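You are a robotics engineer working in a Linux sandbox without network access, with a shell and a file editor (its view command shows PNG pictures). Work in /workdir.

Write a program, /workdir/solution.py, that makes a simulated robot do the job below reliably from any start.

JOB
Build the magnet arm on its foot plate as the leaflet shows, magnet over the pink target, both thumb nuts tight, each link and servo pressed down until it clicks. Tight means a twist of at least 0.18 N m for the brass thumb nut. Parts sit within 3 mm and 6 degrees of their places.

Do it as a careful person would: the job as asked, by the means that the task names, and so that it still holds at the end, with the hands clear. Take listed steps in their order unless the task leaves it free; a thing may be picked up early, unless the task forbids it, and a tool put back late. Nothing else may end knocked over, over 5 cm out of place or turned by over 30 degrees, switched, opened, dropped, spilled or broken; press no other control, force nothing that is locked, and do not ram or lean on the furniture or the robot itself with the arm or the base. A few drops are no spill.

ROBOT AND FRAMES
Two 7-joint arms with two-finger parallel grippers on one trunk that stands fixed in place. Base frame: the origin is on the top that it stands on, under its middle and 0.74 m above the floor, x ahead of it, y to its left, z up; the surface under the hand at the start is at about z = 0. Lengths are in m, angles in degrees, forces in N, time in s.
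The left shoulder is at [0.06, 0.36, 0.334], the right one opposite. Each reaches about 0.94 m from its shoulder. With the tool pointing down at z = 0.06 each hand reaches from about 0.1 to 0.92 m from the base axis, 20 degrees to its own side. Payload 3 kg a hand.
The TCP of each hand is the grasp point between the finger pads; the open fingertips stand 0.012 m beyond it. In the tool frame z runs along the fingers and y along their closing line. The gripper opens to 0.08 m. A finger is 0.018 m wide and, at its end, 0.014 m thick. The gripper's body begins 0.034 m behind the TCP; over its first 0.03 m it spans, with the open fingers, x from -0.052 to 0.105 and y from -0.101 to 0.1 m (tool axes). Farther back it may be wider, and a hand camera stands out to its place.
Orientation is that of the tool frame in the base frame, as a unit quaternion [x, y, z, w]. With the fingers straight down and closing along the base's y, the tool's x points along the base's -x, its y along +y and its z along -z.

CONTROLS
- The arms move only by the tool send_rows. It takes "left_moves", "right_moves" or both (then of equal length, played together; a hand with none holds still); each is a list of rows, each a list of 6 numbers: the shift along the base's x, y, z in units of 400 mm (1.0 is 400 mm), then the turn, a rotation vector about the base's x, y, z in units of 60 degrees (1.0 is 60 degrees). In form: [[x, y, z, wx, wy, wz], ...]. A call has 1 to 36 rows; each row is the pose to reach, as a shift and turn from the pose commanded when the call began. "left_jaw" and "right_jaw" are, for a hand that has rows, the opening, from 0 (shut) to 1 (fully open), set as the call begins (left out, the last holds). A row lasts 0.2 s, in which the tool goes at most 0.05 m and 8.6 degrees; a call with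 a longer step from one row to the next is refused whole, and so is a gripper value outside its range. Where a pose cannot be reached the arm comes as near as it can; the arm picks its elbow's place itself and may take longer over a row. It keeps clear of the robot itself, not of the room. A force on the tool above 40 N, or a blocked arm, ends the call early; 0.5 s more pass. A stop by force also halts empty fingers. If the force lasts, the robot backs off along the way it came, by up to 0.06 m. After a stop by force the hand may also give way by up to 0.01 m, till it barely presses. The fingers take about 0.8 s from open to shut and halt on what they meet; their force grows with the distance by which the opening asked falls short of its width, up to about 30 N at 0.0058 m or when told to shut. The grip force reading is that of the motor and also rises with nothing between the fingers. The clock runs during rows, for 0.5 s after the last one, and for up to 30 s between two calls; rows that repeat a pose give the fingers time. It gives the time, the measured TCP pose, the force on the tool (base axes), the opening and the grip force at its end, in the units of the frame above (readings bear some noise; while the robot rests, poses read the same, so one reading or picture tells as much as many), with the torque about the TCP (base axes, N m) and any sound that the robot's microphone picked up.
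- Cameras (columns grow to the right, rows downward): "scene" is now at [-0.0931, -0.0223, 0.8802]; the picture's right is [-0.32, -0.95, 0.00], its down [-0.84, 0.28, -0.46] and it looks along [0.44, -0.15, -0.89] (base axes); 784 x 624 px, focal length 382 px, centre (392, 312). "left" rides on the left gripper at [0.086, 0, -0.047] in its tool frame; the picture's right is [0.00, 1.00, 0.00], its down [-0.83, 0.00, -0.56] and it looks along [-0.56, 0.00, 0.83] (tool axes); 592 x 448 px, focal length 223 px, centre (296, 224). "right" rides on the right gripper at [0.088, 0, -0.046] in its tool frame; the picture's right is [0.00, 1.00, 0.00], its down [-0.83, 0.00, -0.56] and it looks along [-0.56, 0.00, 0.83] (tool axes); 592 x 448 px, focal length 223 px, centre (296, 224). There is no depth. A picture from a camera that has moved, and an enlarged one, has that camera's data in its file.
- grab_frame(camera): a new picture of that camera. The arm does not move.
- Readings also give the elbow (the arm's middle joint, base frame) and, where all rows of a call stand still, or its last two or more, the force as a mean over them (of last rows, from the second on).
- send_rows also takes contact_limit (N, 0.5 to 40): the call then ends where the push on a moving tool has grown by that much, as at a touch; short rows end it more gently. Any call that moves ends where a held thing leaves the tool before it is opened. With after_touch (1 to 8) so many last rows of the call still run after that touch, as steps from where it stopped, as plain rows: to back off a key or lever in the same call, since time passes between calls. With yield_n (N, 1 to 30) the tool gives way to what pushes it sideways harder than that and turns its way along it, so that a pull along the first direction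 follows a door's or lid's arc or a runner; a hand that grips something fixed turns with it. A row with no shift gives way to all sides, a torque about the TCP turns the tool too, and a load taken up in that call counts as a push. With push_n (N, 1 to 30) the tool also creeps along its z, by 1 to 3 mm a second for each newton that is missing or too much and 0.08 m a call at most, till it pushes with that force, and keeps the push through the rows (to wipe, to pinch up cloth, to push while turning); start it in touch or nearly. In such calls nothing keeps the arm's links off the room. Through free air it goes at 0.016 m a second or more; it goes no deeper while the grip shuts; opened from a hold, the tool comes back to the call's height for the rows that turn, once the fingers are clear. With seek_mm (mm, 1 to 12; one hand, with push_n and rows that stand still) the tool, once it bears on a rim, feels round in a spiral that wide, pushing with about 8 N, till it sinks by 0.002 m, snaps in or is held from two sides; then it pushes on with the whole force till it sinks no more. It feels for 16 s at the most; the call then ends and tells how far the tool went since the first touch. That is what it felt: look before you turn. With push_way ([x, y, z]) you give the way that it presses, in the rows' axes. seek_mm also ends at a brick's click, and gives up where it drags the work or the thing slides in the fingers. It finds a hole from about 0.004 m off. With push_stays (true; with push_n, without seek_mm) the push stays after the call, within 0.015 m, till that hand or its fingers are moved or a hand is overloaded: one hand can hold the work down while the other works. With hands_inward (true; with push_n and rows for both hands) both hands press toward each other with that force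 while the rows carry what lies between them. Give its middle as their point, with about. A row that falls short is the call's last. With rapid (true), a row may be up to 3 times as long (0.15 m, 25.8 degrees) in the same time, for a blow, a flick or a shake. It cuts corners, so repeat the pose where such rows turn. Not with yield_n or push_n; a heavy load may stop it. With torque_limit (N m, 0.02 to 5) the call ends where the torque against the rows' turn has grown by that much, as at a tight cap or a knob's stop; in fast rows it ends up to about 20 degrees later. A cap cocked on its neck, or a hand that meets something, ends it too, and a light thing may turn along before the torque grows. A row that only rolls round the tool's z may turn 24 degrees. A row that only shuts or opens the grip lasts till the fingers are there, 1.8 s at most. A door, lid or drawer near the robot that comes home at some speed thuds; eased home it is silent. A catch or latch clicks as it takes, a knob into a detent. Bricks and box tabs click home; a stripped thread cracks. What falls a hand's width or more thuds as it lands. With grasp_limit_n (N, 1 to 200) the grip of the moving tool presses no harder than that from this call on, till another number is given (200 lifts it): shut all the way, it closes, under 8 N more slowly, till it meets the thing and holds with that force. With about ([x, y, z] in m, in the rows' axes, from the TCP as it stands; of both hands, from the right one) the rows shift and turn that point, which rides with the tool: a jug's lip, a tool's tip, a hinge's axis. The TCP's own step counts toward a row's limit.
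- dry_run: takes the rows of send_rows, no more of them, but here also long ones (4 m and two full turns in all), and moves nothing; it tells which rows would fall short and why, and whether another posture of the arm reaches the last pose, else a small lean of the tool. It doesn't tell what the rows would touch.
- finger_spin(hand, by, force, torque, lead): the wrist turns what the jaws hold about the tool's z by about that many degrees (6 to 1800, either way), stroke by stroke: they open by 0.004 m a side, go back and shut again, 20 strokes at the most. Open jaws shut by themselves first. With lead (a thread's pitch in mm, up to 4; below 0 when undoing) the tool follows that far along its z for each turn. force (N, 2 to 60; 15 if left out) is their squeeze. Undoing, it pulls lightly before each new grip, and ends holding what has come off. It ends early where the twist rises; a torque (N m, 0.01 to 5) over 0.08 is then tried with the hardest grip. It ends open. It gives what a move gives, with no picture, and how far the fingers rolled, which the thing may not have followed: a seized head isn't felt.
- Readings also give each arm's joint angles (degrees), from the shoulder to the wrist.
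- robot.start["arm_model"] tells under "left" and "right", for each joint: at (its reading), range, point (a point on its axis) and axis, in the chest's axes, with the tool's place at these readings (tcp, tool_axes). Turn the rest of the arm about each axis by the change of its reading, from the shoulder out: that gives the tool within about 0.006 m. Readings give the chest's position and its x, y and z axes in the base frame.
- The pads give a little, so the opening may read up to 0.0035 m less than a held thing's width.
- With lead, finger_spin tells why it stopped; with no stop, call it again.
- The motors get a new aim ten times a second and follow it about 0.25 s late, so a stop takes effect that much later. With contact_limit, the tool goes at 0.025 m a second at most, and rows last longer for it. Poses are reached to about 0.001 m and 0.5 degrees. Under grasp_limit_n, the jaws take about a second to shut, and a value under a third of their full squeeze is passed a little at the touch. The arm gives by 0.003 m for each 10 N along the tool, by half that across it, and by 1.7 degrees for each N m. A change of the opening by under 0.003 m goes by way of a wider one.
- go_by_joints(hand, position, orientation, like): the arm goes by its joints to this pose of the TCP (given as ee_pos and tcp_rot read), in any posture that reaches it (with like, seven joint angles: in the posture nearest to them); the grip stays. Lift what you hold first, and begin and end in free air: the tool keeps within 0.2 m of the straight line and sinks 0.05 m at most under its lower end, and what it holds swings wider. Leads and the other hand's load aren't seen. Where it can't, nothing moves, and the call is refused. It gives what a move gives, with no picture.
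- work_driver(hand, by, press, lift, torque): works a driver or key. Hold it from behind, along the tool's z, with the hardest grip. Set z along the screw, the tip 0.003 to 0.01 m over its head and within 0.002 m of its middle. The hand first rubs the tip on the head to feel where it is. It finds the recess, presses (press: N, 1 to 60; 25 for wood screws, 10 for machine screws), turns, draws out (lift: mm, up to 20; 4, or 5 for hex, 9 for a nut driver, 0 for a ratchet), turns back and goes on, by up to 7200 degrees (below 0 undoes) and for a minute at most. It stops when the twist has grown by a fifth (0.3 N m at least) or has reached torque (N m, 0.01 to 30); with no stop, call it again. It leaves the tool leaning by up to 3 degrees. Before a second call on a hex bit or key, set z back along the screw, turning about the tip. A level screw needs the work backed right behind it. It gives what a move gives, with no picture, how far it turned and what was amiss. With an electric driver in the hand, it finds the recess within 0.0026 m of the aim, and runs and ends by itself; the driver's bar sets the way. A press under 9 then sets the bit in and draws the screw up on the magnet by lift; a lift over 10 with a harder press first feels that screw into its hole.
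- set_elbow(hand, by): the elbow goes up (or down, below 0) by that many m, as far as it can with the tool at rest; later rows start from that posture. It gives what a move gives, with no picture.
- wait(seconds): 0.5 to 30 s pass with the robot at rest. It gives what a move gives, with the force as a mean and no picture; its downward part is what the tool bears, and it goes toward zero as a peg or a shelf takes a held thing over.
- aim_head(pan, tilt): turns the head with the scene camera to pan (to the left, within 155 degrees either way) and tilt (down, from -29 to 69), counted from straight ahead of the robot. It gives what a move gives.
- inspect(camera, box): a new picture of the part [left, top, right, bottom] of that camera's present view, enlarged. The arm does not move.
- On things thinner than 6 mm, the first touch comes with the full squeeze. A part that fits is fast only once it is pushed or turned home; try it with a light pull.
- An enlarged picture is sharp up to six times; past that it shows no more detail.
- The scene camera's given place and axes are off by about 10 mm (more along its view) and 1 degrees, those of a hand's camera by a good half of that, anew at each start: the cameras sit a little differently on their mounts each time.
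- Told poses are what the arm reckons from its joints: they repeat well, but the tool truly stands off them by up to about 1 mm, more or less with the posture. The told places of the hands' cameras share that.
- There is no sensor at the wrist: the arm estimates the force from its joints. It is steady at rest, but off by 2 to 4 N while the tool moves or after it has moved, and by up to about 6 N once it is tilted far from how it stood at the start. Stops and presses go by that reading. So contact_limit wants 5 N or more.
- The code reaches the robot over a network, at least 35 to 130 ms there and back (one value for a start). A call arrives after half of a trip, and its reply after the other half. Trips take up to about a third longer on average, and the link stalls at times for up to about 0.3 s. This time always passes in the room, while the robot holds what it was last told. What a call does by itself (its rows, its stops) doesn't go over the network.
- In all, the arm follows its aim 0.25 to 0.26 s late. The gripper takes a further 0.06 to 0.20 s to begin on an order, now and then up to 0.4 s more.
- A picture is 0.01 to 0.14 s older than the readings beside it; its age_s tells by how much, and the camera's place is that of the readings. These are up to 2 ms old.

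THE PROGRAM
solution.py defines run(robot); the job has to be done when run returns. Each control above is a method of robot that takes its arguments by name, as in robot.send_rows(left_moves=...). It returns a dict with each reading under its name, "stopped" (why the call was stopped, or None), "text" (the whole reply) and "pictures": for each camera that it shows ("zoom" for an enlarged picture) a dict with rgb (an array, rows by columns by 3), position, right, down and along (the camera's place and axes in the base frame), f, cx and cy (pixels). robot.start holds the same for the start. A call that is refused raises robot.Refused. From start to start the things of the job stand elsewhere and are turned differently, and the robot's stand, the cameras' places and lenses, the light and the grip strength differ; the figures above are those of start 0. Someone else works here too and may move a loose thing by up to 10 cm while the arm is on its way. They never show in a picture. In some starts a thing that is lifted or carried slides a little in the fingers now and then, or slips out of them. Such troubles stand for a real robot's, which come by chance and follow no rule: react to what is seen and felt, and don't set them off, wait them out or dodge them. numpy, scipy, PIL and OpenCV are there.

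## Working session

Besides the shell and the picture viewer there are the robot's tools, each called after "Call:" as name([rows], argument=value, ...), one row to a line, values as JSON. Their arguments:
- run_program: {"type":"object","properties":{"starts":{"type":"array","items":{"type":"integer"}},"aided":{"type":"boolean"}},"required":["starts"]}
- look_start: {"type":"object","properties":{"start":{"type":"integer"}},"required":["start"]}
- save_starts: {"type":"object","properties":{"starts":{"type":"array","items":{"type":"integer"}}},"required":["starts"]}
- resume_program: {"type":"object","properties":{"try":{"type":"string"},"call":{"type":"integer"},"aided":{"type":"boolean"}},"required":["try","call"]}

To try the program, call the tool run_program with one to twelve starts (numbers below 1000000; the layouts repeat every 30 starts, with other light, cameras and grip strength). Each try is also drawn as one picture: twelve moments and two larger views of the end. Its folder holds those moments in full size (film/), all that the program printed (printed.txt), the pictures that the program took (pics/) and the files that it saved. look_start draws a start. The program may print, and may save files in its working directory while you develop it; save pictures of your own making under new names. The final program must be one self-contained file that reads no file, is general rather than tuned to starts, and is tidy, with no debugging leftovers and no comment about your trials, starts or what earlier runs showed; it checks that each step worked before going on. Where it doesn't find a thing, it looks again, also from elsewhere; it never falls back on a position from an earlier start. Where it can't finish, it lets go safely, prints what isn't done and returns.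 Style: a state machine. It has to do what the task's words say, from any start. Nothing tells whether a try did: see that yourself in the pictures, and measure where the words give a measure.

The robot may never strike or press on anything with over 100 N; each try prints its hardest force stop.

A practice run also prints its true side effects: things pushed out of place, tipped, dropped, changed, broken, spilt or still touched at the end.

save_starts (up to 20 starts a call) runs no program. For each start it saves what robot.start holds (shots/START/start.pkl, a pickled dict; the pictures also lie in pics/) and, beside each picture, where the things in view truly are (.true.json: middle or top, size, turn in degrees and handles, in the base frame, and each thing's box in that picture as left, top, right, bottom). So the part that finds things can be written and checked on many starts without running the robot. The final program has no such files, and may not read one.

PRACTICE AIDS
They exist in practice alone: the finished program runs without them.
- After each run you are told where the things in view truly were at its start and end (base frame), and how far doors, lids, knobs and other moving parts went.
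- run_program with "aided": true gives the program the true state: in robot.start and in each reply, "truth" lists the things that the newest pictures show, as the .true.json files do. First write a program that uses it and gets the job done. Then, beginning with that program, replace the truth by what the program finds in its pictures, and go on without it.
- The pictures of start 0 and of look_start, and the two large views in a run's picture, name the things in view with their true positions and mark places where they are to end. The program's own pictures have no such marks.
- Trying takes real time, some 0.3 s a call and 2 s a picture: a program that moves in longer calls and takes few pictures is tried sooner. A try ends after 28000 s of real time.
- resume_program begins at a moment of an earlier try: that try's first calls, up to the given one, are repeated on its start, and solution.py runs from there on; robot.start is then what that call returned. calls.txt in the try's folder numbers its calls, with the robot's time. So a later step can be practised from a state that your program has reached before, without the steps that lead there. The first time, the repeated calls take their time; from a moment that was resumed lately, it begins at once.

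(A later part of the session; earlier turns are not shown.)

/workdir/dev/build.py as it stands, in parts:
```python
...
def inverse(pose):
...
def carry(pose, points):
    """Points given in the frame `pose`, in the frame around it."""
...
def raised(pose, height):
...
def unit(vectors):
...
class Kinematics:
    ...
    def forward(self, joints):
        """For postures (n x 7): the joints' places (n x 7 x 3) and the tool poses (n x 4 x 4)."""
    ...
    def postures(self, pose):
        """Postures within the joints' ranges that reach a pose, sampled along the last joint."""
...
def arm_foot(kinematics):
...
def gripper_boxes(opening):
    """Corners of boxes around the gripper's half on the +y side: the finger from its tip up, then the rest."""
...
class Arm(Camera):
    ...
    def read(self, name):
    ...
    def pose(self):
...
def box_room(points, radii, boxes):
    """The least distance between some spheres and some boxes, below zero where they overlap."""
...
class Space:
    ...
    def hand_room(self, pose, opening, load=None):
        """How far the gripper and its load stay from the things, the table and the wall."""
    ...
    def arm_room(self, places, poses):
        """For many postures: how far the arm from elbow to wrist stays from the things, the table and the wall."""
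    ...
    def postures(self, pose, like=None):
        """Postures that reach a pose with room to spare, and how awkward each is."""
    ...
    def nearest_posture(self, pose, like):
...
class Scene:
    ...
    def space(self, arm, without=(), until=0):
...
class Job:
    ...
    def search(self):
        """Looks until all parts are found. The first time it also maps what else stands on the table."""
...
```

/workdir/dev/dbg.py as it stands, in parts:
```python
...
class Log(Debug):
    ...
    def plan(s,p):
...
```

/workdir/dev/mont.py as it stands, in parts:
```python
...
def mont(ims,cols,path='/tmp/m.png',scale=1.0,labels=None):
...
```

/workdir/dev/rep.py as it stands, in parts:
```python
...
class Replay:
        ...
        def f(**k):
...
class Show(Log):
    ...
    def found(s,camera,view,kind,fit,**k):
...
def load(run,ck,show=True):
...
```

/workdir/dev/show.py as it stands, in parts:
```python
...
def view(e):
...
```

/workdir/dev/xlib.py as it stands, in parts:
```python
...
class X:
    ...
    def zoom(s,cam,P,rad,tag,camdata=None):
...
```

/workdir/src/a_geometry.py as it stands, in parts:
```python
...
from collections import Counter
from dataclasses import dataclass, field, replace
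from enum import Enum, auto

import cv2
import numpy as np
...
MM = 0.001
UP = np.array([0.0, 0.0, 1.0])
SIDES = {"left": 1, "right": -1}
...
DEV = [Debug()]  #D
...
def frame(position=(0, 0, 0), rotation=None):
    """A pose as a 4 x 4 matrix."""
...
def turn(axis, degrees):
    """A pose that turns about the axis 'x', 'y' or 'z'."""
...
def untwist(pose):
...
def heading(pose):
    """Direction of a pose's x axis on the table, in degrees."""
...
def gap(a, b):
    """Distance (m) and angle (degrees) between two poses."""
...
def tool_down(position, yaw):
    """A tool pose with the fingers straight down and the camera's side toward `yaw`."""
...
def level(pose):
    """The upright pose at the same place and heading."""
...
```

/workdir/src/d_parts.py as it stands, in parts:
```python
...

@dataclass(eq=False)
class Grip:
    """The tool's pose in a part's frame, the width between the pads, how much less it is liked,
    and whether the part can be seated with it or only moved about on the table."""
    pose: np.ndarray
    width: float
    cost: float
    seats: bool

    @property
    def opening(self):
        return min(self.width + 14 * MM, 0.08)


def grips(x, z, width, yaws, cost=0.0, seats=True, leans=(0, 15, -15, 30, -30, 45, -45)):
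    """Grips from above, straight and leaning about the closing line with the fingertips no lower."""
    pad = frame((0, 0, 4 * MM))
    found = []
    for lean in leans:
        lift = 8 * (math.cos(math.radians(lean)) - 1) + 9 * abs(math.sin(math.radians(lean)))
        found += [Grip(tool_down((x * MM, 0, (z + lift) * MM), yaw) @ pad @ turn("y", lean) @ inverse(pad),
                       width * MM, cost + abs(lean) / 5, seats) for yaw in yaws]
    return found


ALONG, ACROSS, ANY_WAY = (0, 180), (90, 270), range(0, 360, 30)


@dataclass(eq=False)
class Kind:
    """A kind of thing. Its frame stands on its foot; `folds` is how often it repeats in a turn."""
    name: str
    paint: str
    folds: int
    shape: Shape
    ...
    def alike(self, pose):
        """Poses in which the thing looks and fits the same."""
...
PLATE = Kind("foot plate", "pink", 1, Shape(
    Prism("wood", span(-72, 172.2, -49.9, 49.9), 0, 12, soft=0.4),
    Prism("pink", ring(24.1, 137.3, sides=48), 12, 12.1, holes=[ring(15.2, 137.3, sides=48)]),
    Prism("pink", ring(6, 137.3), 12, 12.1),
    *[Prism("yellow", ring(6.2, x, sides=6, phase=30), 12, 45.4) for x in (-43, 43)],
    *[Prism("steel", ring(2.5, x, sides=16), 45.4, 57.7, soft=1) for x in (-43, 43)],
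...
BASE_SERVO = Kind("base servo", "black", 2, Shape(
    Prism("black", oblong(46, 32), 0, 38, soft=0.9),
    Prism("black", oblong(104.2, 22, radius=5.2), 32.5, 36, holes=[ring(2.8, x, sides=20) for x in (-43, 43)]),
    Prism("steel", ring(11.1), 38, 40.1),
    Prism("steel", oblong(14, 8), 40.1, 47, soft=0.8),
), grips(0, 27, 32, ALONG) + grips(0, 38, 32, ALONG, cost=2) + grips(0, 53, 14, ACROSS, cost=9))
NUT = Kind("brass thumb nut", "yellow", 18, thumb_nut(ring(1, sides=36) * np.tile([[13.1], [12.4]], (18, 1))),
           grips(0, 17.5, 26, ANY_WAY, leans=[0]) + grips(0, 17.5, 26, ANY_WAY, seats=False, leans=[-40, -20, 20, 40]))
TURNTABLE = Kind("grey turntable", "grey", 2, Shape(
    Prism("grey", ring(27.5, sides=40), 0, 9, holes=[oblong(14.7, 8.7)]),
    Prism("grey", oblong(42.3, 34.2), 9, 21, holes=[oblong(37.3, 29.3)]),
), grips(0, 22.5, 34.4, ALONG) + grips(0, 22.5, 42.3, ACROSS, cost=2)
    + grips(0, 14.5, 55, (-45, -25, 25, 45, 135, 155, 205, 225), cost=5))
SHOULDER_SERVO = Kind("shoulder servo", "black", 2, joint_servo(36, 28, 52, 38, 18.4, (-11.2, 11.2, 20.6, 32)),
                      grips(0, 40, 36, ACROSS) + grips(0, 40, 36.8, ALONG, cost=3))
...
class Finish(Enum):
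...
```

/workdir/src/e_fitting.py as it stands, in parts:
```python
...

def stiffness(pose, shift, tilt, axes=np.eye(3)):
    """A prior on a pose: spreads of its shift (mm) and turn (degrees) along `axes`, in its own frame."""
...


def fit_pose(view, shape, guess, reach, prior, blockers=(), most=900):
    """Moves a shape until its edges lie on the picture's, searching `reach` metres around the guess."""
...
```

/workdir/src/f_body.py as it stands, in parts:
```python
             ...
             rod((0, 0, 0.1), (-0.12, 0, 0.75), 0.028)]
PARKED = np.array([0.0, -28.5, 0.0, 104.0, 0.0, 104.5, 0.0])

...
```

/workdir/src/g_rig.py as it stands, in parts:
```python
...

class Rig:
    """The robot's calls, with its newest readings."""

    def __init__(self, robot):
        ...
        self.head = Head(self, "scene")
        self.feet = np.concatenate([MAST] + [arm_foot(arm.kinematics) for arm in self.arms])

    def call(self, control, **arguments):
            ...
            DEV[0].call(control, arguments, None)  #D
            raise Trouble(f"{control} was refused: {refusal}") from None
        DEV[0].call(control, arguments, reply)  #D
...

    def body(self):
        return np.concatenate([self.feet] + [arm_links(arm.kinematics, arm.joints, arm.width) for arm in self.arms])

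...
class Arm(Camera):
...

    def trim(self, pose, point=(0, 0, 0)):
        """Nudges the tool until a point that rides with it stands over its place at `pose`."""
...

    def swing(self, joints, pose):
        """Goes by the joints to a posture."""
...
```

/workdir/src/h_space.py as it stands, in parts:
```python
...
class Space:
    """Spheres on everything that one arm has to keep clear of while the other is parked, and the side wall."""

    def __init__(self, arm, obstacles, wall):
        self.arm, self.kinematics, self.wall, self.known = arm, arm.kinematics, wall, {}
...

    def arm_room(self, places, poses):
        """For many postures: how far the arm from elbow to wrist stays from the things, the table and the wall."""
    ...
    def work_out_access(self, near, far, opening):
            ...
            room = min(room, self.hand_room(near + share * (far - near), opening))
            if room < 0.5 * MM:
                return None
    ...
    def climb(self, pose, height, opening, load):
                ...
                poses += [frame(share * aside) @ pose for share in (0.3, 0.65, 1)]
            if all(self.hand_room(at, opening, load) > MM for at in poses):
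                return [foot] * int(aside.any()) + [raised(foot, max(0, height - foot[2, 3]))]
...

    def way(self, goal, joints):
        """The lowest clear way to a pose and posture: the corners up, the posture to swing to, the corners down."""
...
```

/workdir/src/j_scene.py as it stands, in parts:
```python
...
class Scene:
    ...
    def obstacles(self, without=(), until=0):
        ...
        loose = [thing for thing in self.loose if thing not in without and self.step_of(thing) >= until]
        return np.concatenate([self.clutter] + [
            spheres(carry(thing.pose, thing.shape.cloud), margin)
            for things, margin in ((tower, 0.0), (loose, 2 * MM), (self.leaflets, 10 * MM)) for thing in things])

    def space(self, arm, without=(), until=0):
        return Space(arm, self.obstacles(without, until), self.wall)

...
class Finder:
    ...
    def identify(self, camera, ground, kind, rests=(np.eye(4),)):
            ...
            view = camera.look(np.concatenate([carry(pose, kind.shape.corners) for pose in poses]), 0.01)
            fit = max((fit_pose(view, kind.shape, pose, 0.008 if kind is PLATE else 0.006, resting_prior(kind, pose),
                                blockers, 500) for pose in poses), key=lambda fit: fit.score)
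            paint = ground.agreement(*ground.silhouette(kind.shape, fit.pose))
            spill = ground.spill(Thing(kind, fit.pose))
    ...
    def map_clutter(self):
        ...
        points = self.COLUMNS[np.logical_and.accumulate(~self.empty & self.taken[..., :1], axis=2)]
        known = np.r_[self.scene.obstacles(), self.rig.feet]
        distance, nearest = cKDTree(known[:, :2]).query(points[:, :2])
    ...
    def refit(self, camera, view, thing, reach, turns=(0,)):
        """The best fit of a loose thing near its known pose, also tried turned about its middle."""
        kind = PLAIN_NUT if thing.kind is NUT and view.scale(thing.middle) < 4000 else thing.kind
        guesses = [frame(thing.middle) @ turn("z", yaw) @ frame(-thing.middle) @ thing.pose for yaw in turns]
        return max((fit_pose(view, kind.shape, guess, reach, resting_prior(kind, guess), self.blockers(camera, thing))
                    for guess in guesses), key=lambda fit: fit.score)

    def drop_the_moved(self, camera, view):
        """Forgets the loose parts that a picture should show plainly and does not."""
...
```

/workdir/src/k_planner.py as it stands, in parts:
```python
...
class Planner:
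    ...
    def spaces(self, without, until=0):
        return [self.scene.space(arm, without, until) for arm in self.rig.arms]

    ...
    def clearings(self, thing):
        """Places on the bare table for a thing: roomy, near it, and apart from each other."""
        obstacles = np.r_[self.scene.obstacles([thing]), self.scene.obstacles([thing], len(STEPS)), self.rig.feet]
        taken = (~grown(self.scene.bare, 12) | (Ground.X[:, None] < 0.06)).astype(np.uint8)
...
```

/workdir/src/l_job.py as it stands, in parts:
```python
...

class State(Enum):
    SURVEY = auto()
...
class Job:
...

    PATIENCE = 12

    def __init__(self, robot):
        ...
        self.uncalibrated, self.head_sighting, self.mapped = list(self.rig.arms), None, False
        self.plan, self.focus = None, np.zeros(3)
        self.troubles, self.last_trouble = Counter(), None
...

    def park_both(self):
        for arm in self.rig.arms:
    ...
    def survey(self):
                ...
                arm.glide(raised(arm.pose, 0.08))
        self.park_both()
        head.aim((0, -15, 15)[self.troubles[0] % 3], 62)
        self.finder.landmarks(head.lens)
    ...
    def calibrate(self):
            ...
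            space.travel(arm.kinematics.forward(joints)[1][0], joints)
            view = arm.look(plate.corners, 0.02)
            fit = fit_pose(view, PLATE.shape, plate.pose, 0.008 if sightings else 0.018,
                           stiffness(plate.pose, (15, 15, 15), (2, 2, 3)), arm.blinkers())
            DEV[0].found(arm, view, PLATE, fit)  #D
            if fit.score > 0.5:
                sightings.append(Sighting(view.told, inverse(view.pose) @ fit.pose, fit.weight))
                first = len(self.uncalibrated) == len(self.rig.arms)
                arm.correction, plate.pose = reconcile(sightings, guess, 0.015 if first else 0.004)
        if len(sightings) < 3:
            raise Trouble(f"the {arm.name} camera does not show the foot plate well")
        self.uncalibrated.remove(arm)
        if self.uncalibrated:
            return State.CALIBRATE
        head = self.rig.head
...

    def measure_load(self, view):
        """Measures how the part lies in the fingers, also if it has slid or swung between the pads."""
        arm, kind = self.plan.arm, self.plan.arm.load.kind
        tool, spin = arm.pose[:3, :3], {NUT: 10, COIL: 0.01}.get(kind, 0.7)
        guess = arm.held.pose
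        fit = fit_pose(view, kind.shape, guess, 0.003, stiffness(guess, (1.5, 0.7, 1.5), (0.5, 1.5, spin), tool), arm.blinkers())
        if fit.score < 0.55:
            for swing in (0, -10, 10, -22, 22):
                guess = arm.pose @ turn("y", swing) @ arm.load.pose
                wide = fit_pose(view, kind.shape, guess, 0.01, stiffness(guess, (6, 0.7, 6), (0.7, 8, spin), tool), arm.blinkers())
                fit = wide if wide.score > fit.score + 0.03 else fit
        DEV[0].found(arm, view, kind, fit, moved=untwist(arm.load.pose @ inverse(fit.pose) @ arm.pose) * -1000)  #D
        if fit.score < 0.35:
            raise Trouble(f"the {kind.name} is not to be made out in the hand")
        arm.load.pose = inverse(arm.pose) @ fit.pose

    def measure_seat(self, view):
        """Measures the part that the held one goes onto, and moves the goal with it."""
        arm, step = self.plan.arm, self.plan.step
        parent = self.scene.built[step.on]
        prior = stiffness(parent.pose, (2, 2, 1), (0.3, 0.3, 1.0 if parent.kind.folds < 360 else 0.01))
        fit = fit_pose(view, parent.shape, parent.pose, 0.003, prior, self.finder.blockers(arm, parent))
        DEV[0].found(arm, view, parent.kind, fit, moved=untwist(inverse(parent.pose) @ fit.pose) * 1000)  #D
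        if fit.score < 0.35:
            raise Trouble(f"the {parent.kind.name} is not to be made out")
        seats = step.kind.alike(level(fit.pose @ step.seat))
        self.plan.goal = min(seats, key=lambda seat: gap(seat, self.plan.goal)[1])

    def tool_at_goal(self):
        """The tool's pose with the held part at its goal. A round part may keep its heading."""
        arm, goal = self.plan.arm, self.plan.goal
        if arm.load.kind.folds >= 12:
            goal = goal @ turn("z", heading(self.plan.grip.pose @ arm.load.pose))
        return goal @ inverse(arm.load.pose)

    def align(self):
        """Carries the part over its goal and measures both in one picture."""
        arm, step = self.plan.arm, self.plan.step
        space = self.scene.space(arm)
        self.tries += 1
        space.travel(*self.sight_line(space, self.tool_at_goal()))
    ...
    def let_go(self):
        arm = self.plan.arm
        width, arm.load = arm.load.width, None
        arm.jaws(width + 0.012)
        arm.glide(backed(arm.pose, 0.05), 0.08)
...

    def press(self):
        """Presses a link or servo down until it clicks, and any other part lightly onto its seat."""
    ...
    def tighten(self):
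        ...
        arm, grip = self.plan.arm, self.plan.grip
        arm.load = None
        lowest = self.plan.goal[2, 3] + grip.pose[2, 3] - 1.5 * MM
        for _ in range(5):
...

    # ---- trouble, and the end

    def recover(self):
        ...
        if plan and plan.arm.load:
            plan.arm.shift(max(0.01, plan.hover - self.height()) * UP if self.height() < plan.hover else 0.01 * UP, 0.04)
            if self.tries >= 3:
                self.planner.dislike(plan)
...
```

```bash
cd /workdir/dev; cat > a.py <<'EOF'
from rep import *
import re
j=load('019_start0','0_SURVEY'); L,R=j.rig.arms
D=sum((pickle.load(open(f'/workdir/runs/020_start{s}/dry.pkl','rb')) for s in (0,3)),[]); B=[]; why=Counter()
for hand,c,P,J,r in D:
    m=re.search(r"\(row (\d+): ([^;]*); short by ([\d.]+) m and ([\d.]+)",r['text'])
    why[hand,c,m.group(2)[:30] if m else r['text'][:30]]+=1
    if m and 'body' in m.group(2) and int(m.group(1))>3:
        k=int(m.group(1))-1; T=P[k].copy(); d=unit(P[1][:3,3]-P[-1][:3,3]); T[:3,3]+=d*float(m.group(3)); B.append((hand,c,T,J))
for k,v in why.items(): print(k,v)
pickle.dump(B,open('bound.pkl','wb'))
for key in (('left',(.06,-.36)),('right',(.06,-.36)),('left',(0,0)),('right',(0,0))):
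    print(key); o=[]
    for hand,c,T,J in B:
        if (hand,c)!=key: continue
        S=np.r_[MAST,arm_foot(R.kinematics),arm_foot(L.kinematics)]; loc=carry(inverse(T),S[:,:3]); loc[:,1]=abs(loc[:,1])
        rooms=[box_room(loc,S[:,3],b[None]) for b in gripper_boxes(.08)]; b=int(np.argmin(rooms))
        o.append((round(T[2,3],3),b,round(rooms[b]*1000)))
    for z in sorted({x[0] for x in o}): print('  z',z,' '.join(f'{b}:{d}' for zz,b,d in sorted(o) if zz==z))
EOF
python -B a.py
```

```text
('left', (0.06, -0.36), "the arm would meet the robot's") 53
('left', (0.06, -0.36), 'the arm would meet the other a') 27
('left', (0, 0), "the arm would meet the robot's") 54
('left', (0, 0), 'every row is in reach') 12
('left', (0, 0), 'joint 3, 7 at its end (1 is at') 1
('left', (0, 0), 'the arm would meet the other a') 3
('right', (0.06, -0.36), "the arm would meet the robot's") 25
('right', (0.06, -0.36), 'joint 4 at its end (1 is at th') 18
('right', (0.06, -0.36), 'joint 4, 7 at its end (1 is at') 2
('right', (0.06, -0.36), 'joint 7 at its end (1 is at th') 2
('right', (0.06, -0.36), 'joint 2, 7 at its end (1 is at') 4
('right', (0.06, -0.36), 'joint 2, 4 at its end (1 is at') 11
('right', (0.06, -0.36), 'joint 2, 4, 7 at its end (1 is') 2
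('right', (0, 0), 'every row is in reach') 7
('right', (0, 0), "the arm would meet the robot's") 41
('left', (0, 0), 'joint 2, 4 at its end (1 is at') 2
('right', (0, 0), 'joint 2, 7 at its end (1 is at') 7
('right', (0, 0), 'joint 7 at its end (1 is at th') 4
('right', (0, 0), 'joint 2, 4 at its end (1 is at') 5
('left', (0.06, -0.36))
  z 0.015 0:17 0:33 0:34 3:25 3:29 3:30 3:30 3:33 3:34 4:33 5:32 5:32
  z 0.03 0:25 3:28 3:28 3:32 5:35 5:41 6:21 7:38
  z 0.05 3:31 3:31 3:32 3:34 3:36 3:38 5:39 5:41 5:41 6:27 6:27 6:30 6:34
  z 0.1 0:38 3:33 3:38 3:43 4:42 6:25 6:37 6:38 6:40 6:40 7:34 7:38
('right', (0.06, -0.36))
  z 0.015 3:22 3:24 3:26 3:30 3:31 4:32 5:31 5:34 7:10 7:11 7:11
  z 0.03 3:26 3:38 4:35 7:-4 7:44
  z 0.05 3:39 3:40 5:35 6:10 7:45
  z 0.1 3:86 5:63 7:36
  z 0.2 3:54
('left', (0, 0))
  z 0.015 3:-37 3:-32 3:-28 3:-23 3:-13 5:-24 5:-7 5:-5 5:8 7:-35 7:-33
  z 0.03 3:-44 3:-43 3:-22 5:-3 5:-3 6:16 7:-34
  z 0.05 3:-38 3:-35 3:-32 3:-26 3:-18 3:10 5:-24 5:-9
  z 0.1 0:-31 0:-21 1:-38 1:-31 2:10 3:-21 3:-20 5:-22 5:-7 6:-33
  z 0.2 3:-20 3:-17 5:-14 7:-4
('right', (0, 0))
  z 0.015 3:9 4:-35 4:-31 6:-40 7:-25 7:-18
  z 0.03 3:-47 3:-40 3:-35 3:-30 4:-31 4:-30 4:-25 5:-24 7:-10
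  z 0.05 3:-44 3:-27 3:-16 3:26 4:-42 5:-43 5:27 7:-28 7:27
  z 0.1 3:-13 4:-11 5:28
  z 0.2 3:-18 3:-17 3:-16 3:-16 3:-15 3:-15 5:-16 6:-23 6:58 7:-31
```

```bash
cd /workdir/dev; cat > ov.py <<'EOF'
import sys,glob,cv2
from mont import mont
fs=[f for a in sys.argv[3:] for f in sorted(glob.glob(f"/workdir/runs/{a.split(':')[0]}/ov/{int(a.split(':')[1]):04d}_*{(a.split(':')+[''])[2]}*.jpg"))]
mont([cv2.imread(f)[:,:,::-1] for f in fs],int(sys.argv[1]),scale=float(sys.argv[2]),labels=[f.split('/')[-1][:-4] for f in fs])
EOF
python -B ov.py 3 0.75 019_start5:120 019_start5:22 019_start5:24 019_start9:123 019_start9:300 019_start9:308
cat > a.py <<'EOF'
from rep import *
j=load('019_start9','392_APPROACH'); arm=j.rig.arms[0]; sp=j.scene.space(arm)
print(arm.pose[:3,3],arm.joints,arm.width,sp.hand_room(arm.pose,arm.width),[round(sp.hand_room(raised(arm.pose,h),arm.width),3) for h in (.03,.06,.1,.2)])
for h in (0,.1,.2,.3):
    T=raised(arm.pose,h); J=sp.nearest_posture(T,arm.joints); print(h,J,len(arm.kinematics.postures(T)))
    if J is not None:
        places,poses=arm.kinematics.forward(np.linspace(J,PARKED,8)); print(sp.arm_room(places,poses),[round(float(sp.hand_room(p,.04)),3) for p in poses], poses[:,2,3])
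EOF
python -B a.py
```

```text
[ 0.35 -0.31  0.3 ] [ 65.4  35.4   1.3  71.6  -1.   73.2 -23.8] 0.0392 0.041244826396601826 [np.float64(0.015), np.float64(0.004), np.float64(-0.011), np.float64(-0.056)]
0 [ 66.17  35.4    0.25  71.64  -0.44  73.19 -24.  ] 57
[0.08 0.06 0.09 0.17 0.17 0.17 0.17 0.17] [0.041, 0.015, 0.077, 0.1, 0.1, 0.1, 0.1, 0.1] [0.3  0.37 0.43 0.49 0.53 0.57 0.6  0.62]
0.1 [ 66.01  36.89   0.6   54.52  -0.64  88.82 -24.  ] 68
[0.02 0.03 0.09 0.17 0.17 0.17 0.17 0.17] [-0.011, -0.026, 0.068, 0.1, 0.1, 0.1, 0.1, 0.1] [0.4  0.46 0.5  0.54 0.58 0.6  0.61 0.62]
0.2 None 0
0.3 None 0
```

View /tmp/m.png

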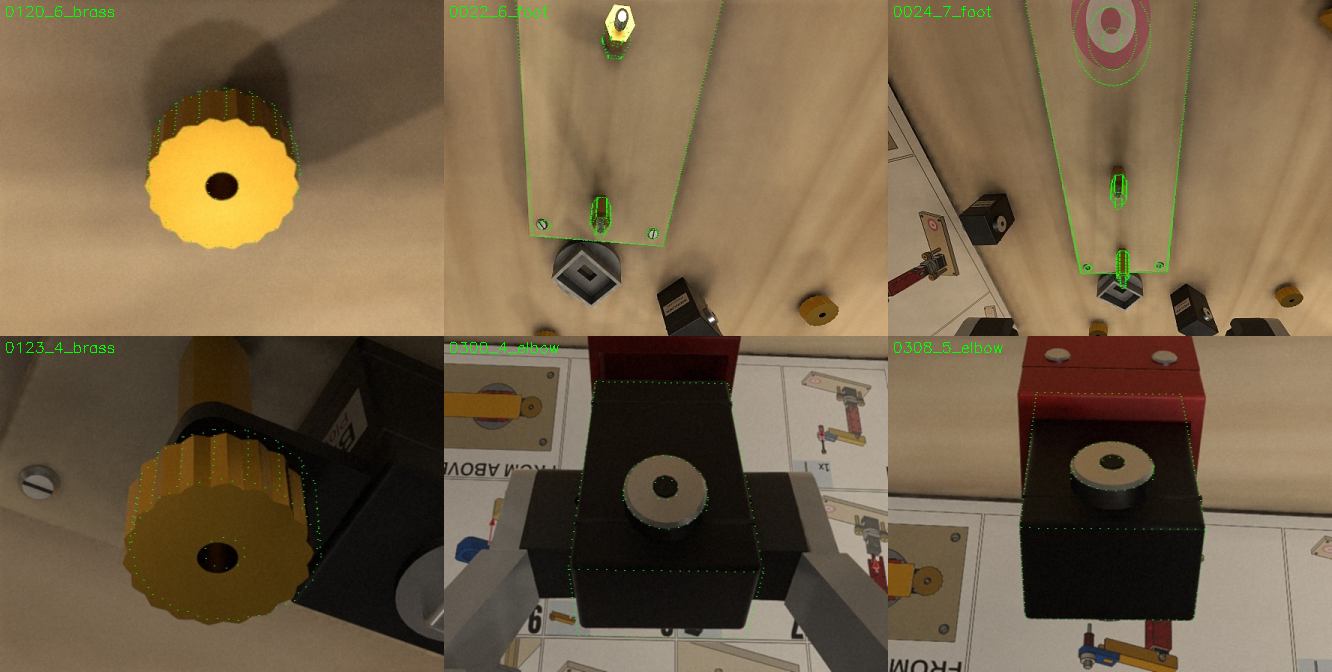

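```bash
cd /workdir; cat > dev/ed.py <<'EOF'
def sub(p,a,b):
    p='/workdir/src/'+p; s=open(p).read(); assert s.count(a)==1,(p,s.count(a),a); open(p,'w').write(s.replace(a,b))
def between(p,a,b,new):
    """replace from the start of a up to (not including) b"""
    p='/workdir/src/'+p; s=open(p).read(); assert s.count(a)==1,(p,s.count(a),a); i=s.index(a); k=s.index(b,i) if b else len(s); open(p,'w').write(s[:i]+new+s[k:])
EOF
cd dev; cat > a.py <<'EOF'
from rep import *
j=load('019_start0','0_SURVEY'); K=j.rig.arms[0].kinematics
for J in ([0,-28.5,0,104,0,104.5,0],[0,-28.5,0,80,0,128.5,0],[0,-35,0,85,0,130,0],[0,-40,0,95,0,125,0]):
    P,T=K.forward(J); print(J,np.round(P[0][[3,4,6]],2).tolist(),T[0][:3,3].round(3),T[0][:3,2].round(2))
EOF
python -B a.py; ls ../runs/019_start9/pics/*zoom.png | wc -l; python -B - <<'EOF'
import cv2,glob
fs=sorted(glob.glob('/workdir/runs/019_start3/pics/*_right.png'))
print(fs[:12])
EOF
```

```text
[0, -28.5, 0, 104, 0, 104.5, 0] [[-0.02, 0.36, 0.65], [0.33, 0.36, 0.83], [0.42, 0.36, 0.72]] [0.42 0.36 0.62] [-0.  0. -1.]
[0, -28.5, 0, 80, 0, 128.5, 0] [[-0.02, 0.36, 0.65], [0.23, 0.36, 0.95], [0.32, 0.36, 0.85]] [0.32 0.36 0.75] [-0.  0. -1.]
[0, -35, 0, 85, 0, 130, 0] [[-0.05, 0.36, 0.64], [0.19, 0.36, 0.95], [0.28, 0.36, 0.84]] [0.28 0.36 0.74] [-0.  0. -1.]
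[0, -40, 0, 95, 0, 125, 0] [[-0.08, 0.36, 0.63], [0.19, 0.36, 0.92], [0.28, 0.36, 0.81]] [0.28 0.36 0.71] [-0.  0. -1.]
89
['/workdir/runs/019_start3/pics/000_right.png', '/workdir/runs/019_start3/pics/070_right.png', '/workdir/runs/019_start3/pics/075_right.png', '/workdir/runs/019_start3/pics/160_right.png', '/workdir/runs/019_start3/pics/164_right.png', '/workdir/runs/019_start3/pics/176_right.png', '/workdir/runs/019_start3/pics/194_right.png', '/workdir/runs/019_start3/pics/198_right.png', '/workdir/runs/019_start3/pics/220_right.png', '/workdir/runs/019_start3/pics/241_right.png', '/workdir/runs/019_start3/pics/267_right.png', '/workdir/runs/019_start3/pics/292_right.png']
```

```bash
cd /workdir; ls pics | head; grep -l . runs/00[2-4]_start3/calls.txt; python -B - <<'EOF'
import glob,json,numpy as np
best=[]
for f in glob.glob('/workdir/runs/00*_start3/pics/*zoom.json'):
    d=json.load(open(f)); p,a=np.array(d['position']),np.array(d['along'])
    if a[0]>.5: best.append((f,p.round(2).tolist(),a.round(2).tolist(),d['f']))
for b in sorted(best)[:14]: print(b)
EOF
```

```text
runs/002_start3/calls.txt
runs/003_start3/calls.txt
runs/004_start3/calls.txt
('/workdir/runs/003_start3/pics/022_zoom.json', [0.21, -0.17, 0.19], [0.56, -0.09, -0.83], 1331.7)
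('/workdir/runs/003_start3/pics/065_zoom.json', [0.17, -0.16, 0.19], [0.53, -0.16, -0.83], 509.6)
('/workdir/runs/003_start3/pics/067_zoom.json', [0.21, -0.09, 0.19], [0.56, -0.04, -0.83], 824.9)
('/workdir/runs/003_start3/pics/072_zoom.json', [0.33, -0.08, 0.19], [0.52, 0.19, -0.83], 576.4)
('/workdir/runs/003_start3/pics/074_zoom.json', [0.23, -0.0, 0.18], [0.57, -0.0, -0.82], 749.9)
('/workdir/runs/003_start3/pics/079_zoom.json', [0.33, -0.0, 0.19], [0.53, 0.19, -0.83], 537.0)
('/workdir/runs/003_start3/pics/081_zoom.json', [0.23, 0.08, 0.18], [0.56, 0.0, -0.83], 751.0)
('/workdir/runs/003_start3/pics/086_zoom.json', [0.33, 0.08, 0.19], [0.52, 0.19, -0.83], 539.9)
('/workdir/runs/003_start3/pics/091_zoom.json', [0.23, 0.23, 0.19], [0.51, 0.23, -0.83], 1314.2)
('/workdir/runs/003_start3/pics/103_zoom.json', [0.23, 0.3, 0.19], [0.56, -0.01, -0.83], 248.1)
('/workdir/runs/003_start3/pics/105_zoom.json', [0.23, 0.3, 0.19], [0.56, -0.01, -0.83], 248.5)
('/workdir/runs/003_start3/pics/107_zoom.json', [0.23, 0.3, 0.19], [0.56, -0.01, -0.83], 248.5)
('/workdir/runs/003_start3/pics/111_zoom.json', [0.23, 0.3, 0.19], [0.56, -0.01, -0.83], 248.5)
('/workdir/runs/003_start3/pics/113_zoom.json', [0.23, 0.3, 0.19], [0.56, -0.01, -0.83], 248.5)
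```

```bash
cd /workdir/dev; cat > a.py <<'EOF'
from ed import *
sub('f_body.py','PARKED = np.array([0.0, -28.5, 0.0, 104.0, 0.0, 104.5, 0.0])','PARKED = np.array([0.0, -28.5, 0.0, 80.0, 0.0, 128.5, 0.0])\nKEEP_OUT = 0.04')
# ---- parts
sub('d_parts.py','return min(self.width + 14 * MM, 0.08)','return min(self.width + 11 * MM, 0.08)')
between('d_parts.py','@dataclass(eq=False)\nclass Step','@dataclass(eq=False)\nclass Thing','''@dataclass(eq=False)
class Step:
    """A step of the leaflet. The part seats at (x, z) of the part of step `on`, after sliding `depth` down,
    and may be pressed with `force` (N) at the most."""
    kind: Kind
    on: int
    x: float
    z: float
    depth: float
    finish: Finish = Finish.REST
    force: float = 5

    @property
    def seat(self):
        return frame((self.x * MM, 0, self.z * MM))


STEPS = (
    Step(PLATE, 0, 0, 0, 0),
    Step(BASE_SERVO, 0, 0, 12.9, 12.5, Finish.REST, 15),
    Step(NUT, 0, -43, 48.9, 9, Finish.TIGHTEN),
    Step(NUT, 0, 43, 48.9, 9, Finish.TIGHTEN),
    Step(TURNTABLE, 1, 0, 40, 7, Finish.CLICK, 26),
    Step(SHOULDER_SERVO, 4, 0, 9, 12, Finish.CLICK, 26),
    Step(RED_LINK, 5, 0, 26.3, 26, Finish.CLICK, 26),
    Step(ELBOW_SERVO, 6, 0, 97.3, 12, Finish.CLICK, 26),
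    Step(YELLOW_LINK, 7, 41, 21, 21, Finish.CLICK, 22),
    Step(BRACKET, 8, 76.5, 24, 12, Finish.CLICK, 14),
    Step(COIL, 9, 19.5, -30.2, 42.2),
    Step(CORE, 10, 0, -22.4, 75),
)


''')
# ---- fitting
open('/workdir/src/e_fitting.py','a').write('''def best_fit(view, kind, guesses, reach, prior, blockers=(), most=900):
    """The best of the fits from some guesses; `prior` gives the prior for each. A nut keeps its guess's heading."""
    if kind is NUT and view.scale(guesses[0][:3, 3]) < 4000:
        kind = PLAIN_NUT
    fits = []
    for guess in guesses:
        for phase in (0, 7, -7) if kind is NUT else (0,):
            start = guess @ turn("z", phase)
            fits.append(fit_pose(view, kind.shape, start, reach, prior(start), blockers, most))
            if kind.folds >= 12:
                fits[-1].pose = fits[-1].pose @ turn("z", -heading(inverse(guess) @ fits[-1].pose))
    return max(fits, key=lambda fit: fit.score)


''')
between('j_scene.py','        kind = PLAIN_NUT if thing.kind is NUT','    def drop_the_moved','''        guesses = [frame(thing.middle) @ turn("z", yaw) @ frame(-thing.middle) @ thing.pose for yaw in turns]
        return best_fit(view, thing.kind, guesses, reach, partial(resting_prior, thing.kind),
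                        self.blockers(camera, thing))

''')
between('j_scene.py','            fit = max((fit_pose(view, kind.shape, pose, 0.008','            paint = ground.agreement','''            fit = best_fit(view, kind, poses, 0.008 if kind is PLATE else 0.006, partial(resting_prior, kind),
                           blockers, 500)
''')
sub('a_geometry.py','from enum import Enum, auto\n','from enum import Enum, auto\nfrom functools import partial\n')
sub('j_scene.py','''        return np.concatenate([self.clutter] + [
            spheres(carry(thing.pose, thing.shape.cloud), margin)
            for things, margin in ((tower, 0.0), (loose, 2 * MM), (self.leaflets, 10 * MM)) for thing in things])

    def space(self, arm, without=(), until=0):
        return Space(arm, self.obstacles(without, until), self.wall)''','''        groups = (tower[1:], 0.0), (tower[:1] + loose, 2.5 * MM), (self.leaflets, 10 * MM)
        return np.concatenate([self.clutter] + [spheres(carry(thing.pose, thing.shape.cloud), margin)
                                                for things, margin in groups for thing in things])

    def space(self, arm, without=(), until=0, least=-MM):
        return Space(arm, self.obstacles(without, until), self.wall, least)''')
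sub('k_planner.py','self.scene.space(arm, without, until) for','self.scene.space(arm, without, until, 0.5 * MM) for')
# ---- rig
sub('g_rig.py','''class Rig:''','''class Refusal(Trouble):
    """The robot would not make a move, and nothing has moved."""


class Rig:''')
sub('g_rig.py','raise Trouble(f"{control} was refused','raise Refusal(f"{control} was refused')
sub('g_rig.py','''        self.feet = np.concatenate([MAST] + [arm_foot(arm.kinematics) for arm in self.arms])''','''        self.feet = np.concatenate([arm_foot(arm.kinematics) for arm in self.arms])''')
sub('g_rig.py','np.concatenate([self.feet] + [arm_links(arm.kinematics, arm.joints, arm.width) for arm in self.arms])','np.concatenate([MAST, self.feet] + [arm_links(arm.kinematics, arm.joints, arm.width) for arm in self.arms])')
sub('j_scene.py','np.r_[self.scene.obstacles(), self.rig.feet]','np.r_[self.scene.obstacles(), MAST, self.rig.feet]')
sub('k_planner.py','len(STEPS)), self.rig.feet]','len(STEPS)), MAST, self.rig.feet]')
between('g_rig.py','    def trim(self','    def swing','''    def trim(self, pose, point):
        """Nudges the tool until it is turned as at `pose` and a point that rides with it stands over its place."""
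        for _ in range(4):
            way = np.r_[(carry(pose, point) - carry(self.pose, point)) * (1, 1, 0), 0, 0, self.way_to(pose)[5]]
            if np.linalg.norm(way[:2]) < 0.3 * MM and abs(way[5]) < 0.005:
                break
            self.shift(0.6 * way)

    def roll(self, degrees, per_row=23.5, sink=0.0, **options):
        """Rolls the tool clockwise about its fingers, after a small step along them."""
        along = self.pose[:3, 2]
        angles = np.radians(np.linspace(0, degrees, 1 + math.ceil(abs(degrees) / per_row)))
        return self.rows([np.r_[sink * along, angle * along] for angle in angles[0 if sink else 1:]], **options)

''')
# ---- space
between('h_space.py','    def __init__(self, arm, obstacles, wall):','    def arm_room','''    def __init__(self, arm, obstacles, wall, least):
        self.arm, self.kinematics, self.wall, self.least, self.known = arm, arm.kinematics, wall, least, {}
        arms = np.r_[arm.rig.feet, arm_links(arm.rig.other(arm).kinematics, PARKED)]
        self.robot = np.r_[MAST, arms + (0, 0, 0, KEEP_OUT)]
        self.spheres = np.r_[obstacles, self.robot]
        self.slack = np.r_[np.zeros(len(obstacles) + len(MAST)), np.full(len(arms), KEEP_OUT)]
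        self.tree = cKDTree(obstacles[obstacles[:, 2] > 0.02, :3])

    def hand_room(self, pose, opening, load=None):
        """How far the gripper and its load stay from the things, the table and the wall."""
        middle = carry(pose, (0, 0, -0.09))
        near = np.linalg.norm(self.spheres[:, :3] - middle, axis=1) - self.spheres[:, 3] < 0.24
        points, radii = self.spheres[near, :3], self.spheres[near, 3]
        local = carry(inverse(pose), points)
        local[:, 1] = np.abs(local[:, 1])
        close = (np.abs(local) - radii[:, None] < (0.13, 0.125, 0.32)).all(1) & (local[:, 2] - radii < 0.035)
        body = carry(pose, [(x, y, z) for x in (-0.05, 0.07) for y in (-0.1, 0.1) for z in (-0.11, 0)])
        room = min(box_room(local[close], radii[close], gripper_boxes(opening)),
                   table_room(pose, opening), body[:, 1].min() - self.wall - 0.02)
        if load:
            shape, place = load.kind.shape, pose @ load.pose
            room = min(room, carry(place, shape.corners)[:, 2].min(), box_room(
                carry(inverse(place), points), radii - self.slack[near], np.array([[shape.low, shape.high]])))
        return room

''')
sub('h_space.py','''    """Spheres on everything that one arm has to keep clear of while the other is parked, and the side wall."""''','''    """Spheres on everything that one arm has to keep clear of while the other is parked, and the side wall.
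    The robot itself keeps a hand KEEP_OUT away from both arms. `least` is the room that a stroke must leave."""''')
sub('h_space.py','if room < 0.5 * MM:','if room < self.least:')
sub('h_space.py','if all(self.hand_room(at, opening, load) > MM for at in poses):','if all(self.hand_room(at, opening, load) > self.least + MM for at in poses):')
between('h_space.py','    def way(self, goal, joints):','    def park','''    def ways(self, goal, joints, lowest):
        """Clear ways to a pose and posture, the low and direct ones first: corners up, postures, corners down."""
        arm, ends = self.arm, []
        for height in min(arm.pose[2, 3], goal[2, 3]) + lowest + np.array([0, 4, 8, 12, 17, 22, 28, 35]) / 100:
            up, down = (self.climb(pose, height, arm.width, arm.load) for pose in (arm.pose, goal))
            if up is None or down is None:
                continue
            first = self.nearest_posture(up[-1], arm.joints) if up else arm.joints
            last = self.nearest_posture(down[-1], joints) if down else joints
            if first is not None and last is not None and np.abs(last - joints).max() < 70:
                ends.append((up, first, last, down[::-1] + [goal]))
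                if self.way_is_clear(first, last):
                    yield up, [last], ends[-1][3]
        for up, first, last, down in ends[::2]:
            for x, y, z in product((0.38, 0.28), (0.1, -0.1, 0.25), (0.35, 0.45)):
                place = (x, y * SIDES[arm.name], z)
                middle = self.kinematics.forward((first + last) / 2)[1][0]
                via = self.nearest_posture(tool_down(place, heading(middle)), (first + last) / 2)
                if via is not None and self.way_is_clear(first, via) and self.way_is_clear(via, last):
                    yield up, [via, last], down

    def follow(self, up, postures, down):
        arm = self.arm
        for pose in up:
            arm.glide(pose)
        for last in postures:
            hops = np.linspace(arm.joints, last, 1 + math.ceil(max(np.abs(last - arm.joints)[:6].max(), 1) / 45))[1:]
            poses = self.kinematics.forward(hops)[1]
            if last is postures[-1]:
                poses[-1] = down[0]
            for hop, pose in zip(hops, poses):
                arm.swing(hop, pose)
        for pose in down[1:]:
            arm.glide(pose)

    def travel(self, goal, joints=None):
        """Takes the hand to a pose and posture: up, across by the joints, and down, all clear of the things."""
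        arm = self.arm
        if joints is None:
            joints = self.nearest_posture(goal, arm.joints)
        if joints is None:
            raise Trouble(f"the {arm.name} hand cannot reach its goal")
        if gap(arm.pose, goal)[0] < 0.02 and np.abs(arm.joints - joints).max() < 15:
            return arm.glide(goal, 0.1)
        for lowest in (0, 0.09, 0.18):
            way = next(self.ways(goal, joints, lowest), None)
            if not way:
                break
            with suppress(Refusal):
                return self.follow(*way)
        raise Trouble(f"there is no clear way for the {arm.name} arm")

''')
sub('a_geometry.py','from dataclasses','from contextlib import suppress\nfrom dataclasses')
sub('a_geometry.py','from functools import partial\n','from functools import partial\nfrom itertools import product\n')
# ---- job
between('l_job.py','            view = arm.look(plate.corners, 0.02)','                sightings.append','''            view = arm.look(plate.corners, 0.02)
            for shifts in [(0, 0)], product((-0.015, 0, 0.015), (-0.012, 0.012)):
                fit = best_fit(view, PLATE, [plate.pose @ frame((x, y, 0)) for x, y in shifts], 0.012,
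                               lambda pose: stiffness(pose, (15, 15, 15), (2, 2, 3)), arm.blinkers())
                if fit.score > 0.62:
                    break
            DEV[0].found(arm, view, PLATE, fit)  #D
            if fit.score > 0.55:
''')
sub('l_job.py','''        self.uncalibrated.remove(arm)
''','''        self.uncalibrated.remove(arm)
        self.plate_headings[arm] = heading(plate.pose)
''')
sub('l_job.py','self.plan, self.focus = None, np.zeros(3)','self.plan, self.focus, self.plate_headings = None, np.zeros(3), {}')
sub('l_job.py','PATIENCE = 12','PATIENCE = 15')
between('l_job.py','    def measure_load','    def align','''    def measure_load(self, view):
        """Measures how the part lies in the fingers, also if it has slid or swung between the pads."""
        arm, kind = self.plan.arm, self.plan.arm.load.kind

        def fit_with(swings, reach, slide, swing):
            spread = np.array([0.4, swing, 0.5])
            if kind is NUT:
                spread = np.maximum(spread, 6 * np.abs(arm.load.pose[:3, 2]))
            guesses = [arm.pose @ turn("y", angle) @ arm.load.pose for angle in swings]
            return best_fit(view, kind, guesses, reach, lambda pose: stiffness(
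                pose, (slide, 1, slide), spread, arm.pose[:3, :3], kind.folds == 360), arm.blinkers())

        fit = fit_with([0], 0.003, 1.5, 0.4)
        for enough, *search in (0.8, [0], 0.004, 4, 4), (0.55, [0, -10, 10, -22, 22], 0.01, 8, 8):
            if fit.score < enough:
                slid = fit_with(*search)
                fit = slid if slid.score > fit.score + 0.05 else fit
        DEV[0].found(arm, view, kind, fit, moved=untwist(inverse(arm.pose) @ fit.pose @ inverse(arm.load.pose)) * 1000)  #D
        if fit.score < 0.35:
            raise Trouble(f"the {kind.name} is not to be made out in the hand")
        arm.load.pose = inverse(arm.pose) @ fit.pose

    def measure_built(self, arm, view, thing, reach=0.003):
        """The fit of a part that should stand in its seat."""
        spin = {NUT: 8, CORE: 8}.get(thing.kind, 1.2)
        prior = partial(stiffness, shift=(2, 2, 1.5), tilt=(0.3, 0.3, spin), spinless=thing.kind is COIL)
        fit = best_fit(view, thing.kind, [thing.pose], reach, prior, self.finder.blockers(arm, thing))
        DEV[0].found(arm, view, thing.kind, fit, moved=untwist(inverse(thing.pose) @ fit.pose) * 1000)  #D
        return fit

    def measure_seat(self, view):
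        """Measures the part that the held one goes onto, and moves the goal with it. On the upright of the arm
        the joints' play is used to keep the arm pointing along the plate."""
        arm, step = self.plan.arm, self.plan.step
        parent = self.scene.built[step.on]
        fit = self.measure_built(arm, view, parent)
        if fit.score < 0.35:
            raise Trouble(f"the {parent.kind.name} is not to be made out")
        pose = level(fit.pose)
        if step.finish is Finish.CLICK and parent.kind is not YELLOW_LINK:
            pose = pose @ turn("z", np.clip((self.plate_headings[arm] - heading(pose) + 90) % 180 - 90, -0.5, 0.5))
        self.plan.goal = min(step.kind.alike(pose @ step.seat), key=lambda seat: gap(seat, self.plan.goal)[1])

    def tool_at_goal(self):
        return self.plan.goal @ inverse(self.plan.arm.load.pose)

''')
between('e_fitting.py','def stiffness','def fit_pose','''def stiffness(pose, shift, tilt, axes=np.eye(3), spinless=False):
    """A prior on a pose: spreads of its shift (mm) and turn (degrees) along `axes`, in its own frame."""
    own = pose[:3, :3].T @ axes
    prior = np.zeros((6, 6))
    prior[:3, :3] = own @ np.diag((np.array(shift) * MM) ** -2.0) @ own.T
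    prior[3:, 3:] = own @ np.diag(np.radians(tilt) ** -2.0) @ own.T
    prior[5, 5] += 1e8 * spinless
    return prior


''')
between('l_job.py','    def press(self):','    # ---- trouble','''    def clicked(self):
        return self.rig.clicks > self.clicks_before

    def press(self):
        """Presses the part home. Where no click is heard, a light pull tells whether it is fast all the same."""
        arm, step = self.plan.arm, self.plan.step
        if step.finish is Finish.CLICK:
            for share in (0.4, 0.7, 1):
                if not self.clicked():
                    arm.stay(6, push_n=share * step.force, push_way=[0, 0, -1])
                    DEV[0].seat(f"push{share}", self)  #D
            if not self.clicked() and (self.height() > 2 * MM or not arm.shift(6 * MM * UP, 0.005, contact_limit=5)):
                raise Trouble(f"the {step.kind.name} does not click")
        elif self.height() > 1.5 * MM or step.kind is BASE_SERVO:
            arm.stay(8, push_n=step.force, push_way=[0, 0, -1])
            DEV[0].seat("push", self)  #D
            if self.height() > 2.5 * MM:
                raise Trouble(f"the {step.kind.name} does not go all the way in")
        return State.RELEASE

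    def tighten(self):
        """Screws the nut down with strokes of the wrist, until it holds the twist again with a fresh grip."""
        arm, grip, kinematics = self.plan.arm, self.plan.grip, self.plan.arm.kinematics
        arm.load, centre, bitten = None, arm.pose[:3, 3], False
        seated = (self.plan.goal @ grip.pose)[2, 3]
        for _ in range(20):
            if bitten and "torque" in arm.roll(20, 1.5, torque_limit=TIGHT):
                DEV[0].pose("tight", arm, arm.pose)  #D
                return State.RELEASE
            wrist = arm.joints[6]
            bitten = "torque" in arm.roll(max(10, wrist - kinematics.low[6] - 25), sink=0.7 * MM, torque_limit=TIGHT)
            centre[2] = max(seated, centre[2] - PITCH * (wrist - arm.joints[6]) / 360)
            DEV[0].pose("stroke", arm, tool_down(centre, heading(arm.pose)), wrist - arm.joints[6], arm.joints)  #D
            arm.jaws(grip.width + 5 * MM)
            arm.roll(min(-10, arm.joints[6] - kinematics.high[6] + 25))
            arm.glide(tool_down(centre, heading(arm.pose)), 0.05)
            arm.jaws(0)
            if abs(arm.width - grip.width) > 2.5 * MM:
                raise Trouble("the fingers have lost the nut")
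        raise Trouble("the nut does not get tight")

    def release(self):
        """Lets go and looks whether the part sits in its seat."""
        arm, step = self.plan.arm, self.plan.step
        thing = Thing(step.kind, arm.held.pose if step.kind is CORE else self.plan.goal)
        self.let_go()
        fit = self.measure_built(arm, arm.look(thing.corners, 0.01), thing)
        if fit.score < 0.35 or gap(fit.pose, self.plan.goal)[0] > 3 * MM:
            DEV[0].log("TROUBLE", "release check")  #D
        self.scene.built.append(Thing(step.kind, self.scene.seat(len(self.scene.built))))
        return State.CHOOSE

''')
sub('l_job.py','''        width, arm.load = arm.load.width, None
        arm.jaws(width + 0.012)''','''        arm.load = None
        arm.jaws(self.plan.grip.opening)''')
sub('l_job.py','class State(Enum):','''PITCH = 0.8 * MM
TIGHT = 0.22


class State(Enum):''')
sub('l_job.py','''            plan.arm.shift(max(0.01, plan.hover - self.height()) * UP if self.height() < plan.hover else 0.01 * UP, 0.04)
''','''            if math.dist(plan.arm.held.pose[:2, 3], plan.goal[:2, 3]) < 0.02 and self.height() < plan.hover:
                plan.arm.shift((plan.hover - self.height()) * UP, 0.04)
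''')
sub('l_job.py','''        self.park_both()
        for strip in self.finder.strips(self.focus[1]):''','''        self.park_both()
        for strip in self.finder.strips(self.focus[1]):''')
EOF
python -B a.py && cd .. && sh dev/mk.sh && cd dev && export OMP_NUM_THREADS=1 OPENBLAS_NUM_THREADS=1 && time python -B p1.py
```

```text
0 19s hops 54 base:l2 bras:r2 MOVEred:r3 bras:l4 grey:l11/15 shou:l3 red:r3 elbo:r16/30 MOVEyell:r21/30 yell:r6 blue:r13/15 red:r6 stee:r10
1 15s hops 73 MOVEelbo:l17/30 base:r2 bras:r4 MOVEbras:l13/20 bras:r2 grey:l12 shou:r7/15 red:l3 elbo:l14/30 yell:l4 blue:l15/15 red:r8 stee:l9
2 23s hops 71 base:l5 bras:r4 MOVEred:l3 bras:r2 grey:r7 shou:r3 red:l2 [elbow servo: no hand can bring the elbow servo to its seat] MOVEyell:r8 yell:l6 blue:l2 red:r11/15 stee:l9
3 9s hops 65 base:r11 bras:l4 bras:r2 grey:l7/15 shou:r3 red:l7 elbo:l2 MOVEyell:r11 yell:r6 blue:r2 red:r7 stee:l9
4 6s hops 49 base:l2 bras:r5 bras:r6 grey:r3 shou:r4 red:l2 - yell:l9 blue:l2 red:r5 stee:l8
5 22s hops 71 MOVEelbo:r3 base:r2 bras:l2 bras:r3 MOVEshou:r3 grey:r11/15 shou:r3 red:l3 elbo:r3 MOVEyell:l17/15 yell:r9 blue:r8 red:r12/15 stee:r13/15
6 15s hops 54 base:l2 bras:l6 bras:l6 grey:l3 shou:r2 [red link: no hand can bring the red link to its seat] elbo:l10 MOVEyell:r13 yell:r8 blue:l19/30 red:r4 stee:l11
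7 12s hops 67 base:l11 bras:r3 bras:l5 grey:r3 shou:r11/15 red:l2 elbo:r4 yell:l7 blue:l2 red:r14/15 stee:l7
8 13s hops 47 base:r18/30 bras:r2 bras:r3 grey:r10 shou:r5 red:l2 elbo:l3 yell:l18/30 blue:r8 red:l13/15 stee:l15/15
9 19s hops 67 base:l13/15 bras:l11 MOVEbras:r10/20 bras:r7 grey:l12 shou:l3 red:r2 elbo:r17/30 yell:l5 blue:r8 red:l4 stee:r15/30
10 20s hops 82 MOVEbase:r9 base:r12 bras:l2 MOVEred:r3 bras:l2 grey:r2 shou:r3 red:r3 elbo:l6 MOVEyell:r11/15 yell:r8/15 blue:l8/15 red:r9/15 stee:l13/15
11 16s hops 64 MOVEelbo:r15/30 base:r4 bras:l3 bras:l4 grey:l3 shou:r12 red:r3 elbo:r11/15 yell:r27/45 blue:r12/15 red:l11/15 stee:r12/15
12 11s hops 60 base:l3 bras:l2 bras:l6 grey:r8 shou:r3 red:l15/30 elbo:l6 MOVEyell:l13/15 yell:l8 blue:l8 red:r13/15 stee:l10
13 18s hops 72 base:r4 bras:r2 MOVEbras:r8/20 bras:r3 grey:l8/15 shou:r10 red:l2 elbo:l2 MOVEyell:r19/15 yell:l3 blue:r2 red:l10/15 stee:l12/15
14 13s hops 42 base:r2 bras:r2 MOVEbras:r7/20 bras:r2 grey:r2 shou:r3 red:l9/15 elbo:l3 yell:l9 blue:l5 red:l14/15 stee:l8
15 11s hops 49 base:r3 bras:l3 bras:l3 grey:r19/30 shou:r2 red:l3 elbo:l13 yell:l7 blue:l14/15 red:l18/30 stee:l12/15
16 11s hops 44 base:r4 bras:r3 bras:l3 grey:l3 shou:l2 red:l2 elbo:l7 yell:r11/15 blue:l2 red:l16/45 stee:l15/15
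17 13s hops 51 base:r6 bras:r2 bras:r2 MOVEgrey:r6 grey:r3 shou:r2 red:l3 elbo:l10/15 yell:r6 blue:r7 red:l4 stee:l12/15
18 10s hops 65 base:l25/30 bras:r2 bras:r4 grey:l2 shou:r13/15 red:l10/15 elbo:l2 yell:r20/15 blue:l3 red:r9 stee:l11
19 10s hops 44 base:r2 bras:r4 bras:r8 grey:r9/15 shou:r4 red:r4 elbo:l3 yell:l10 blue:r16 red:r4 stee:l12/15
real	2m31.246s
user	4m50.086s
sys	0m0.486s
```

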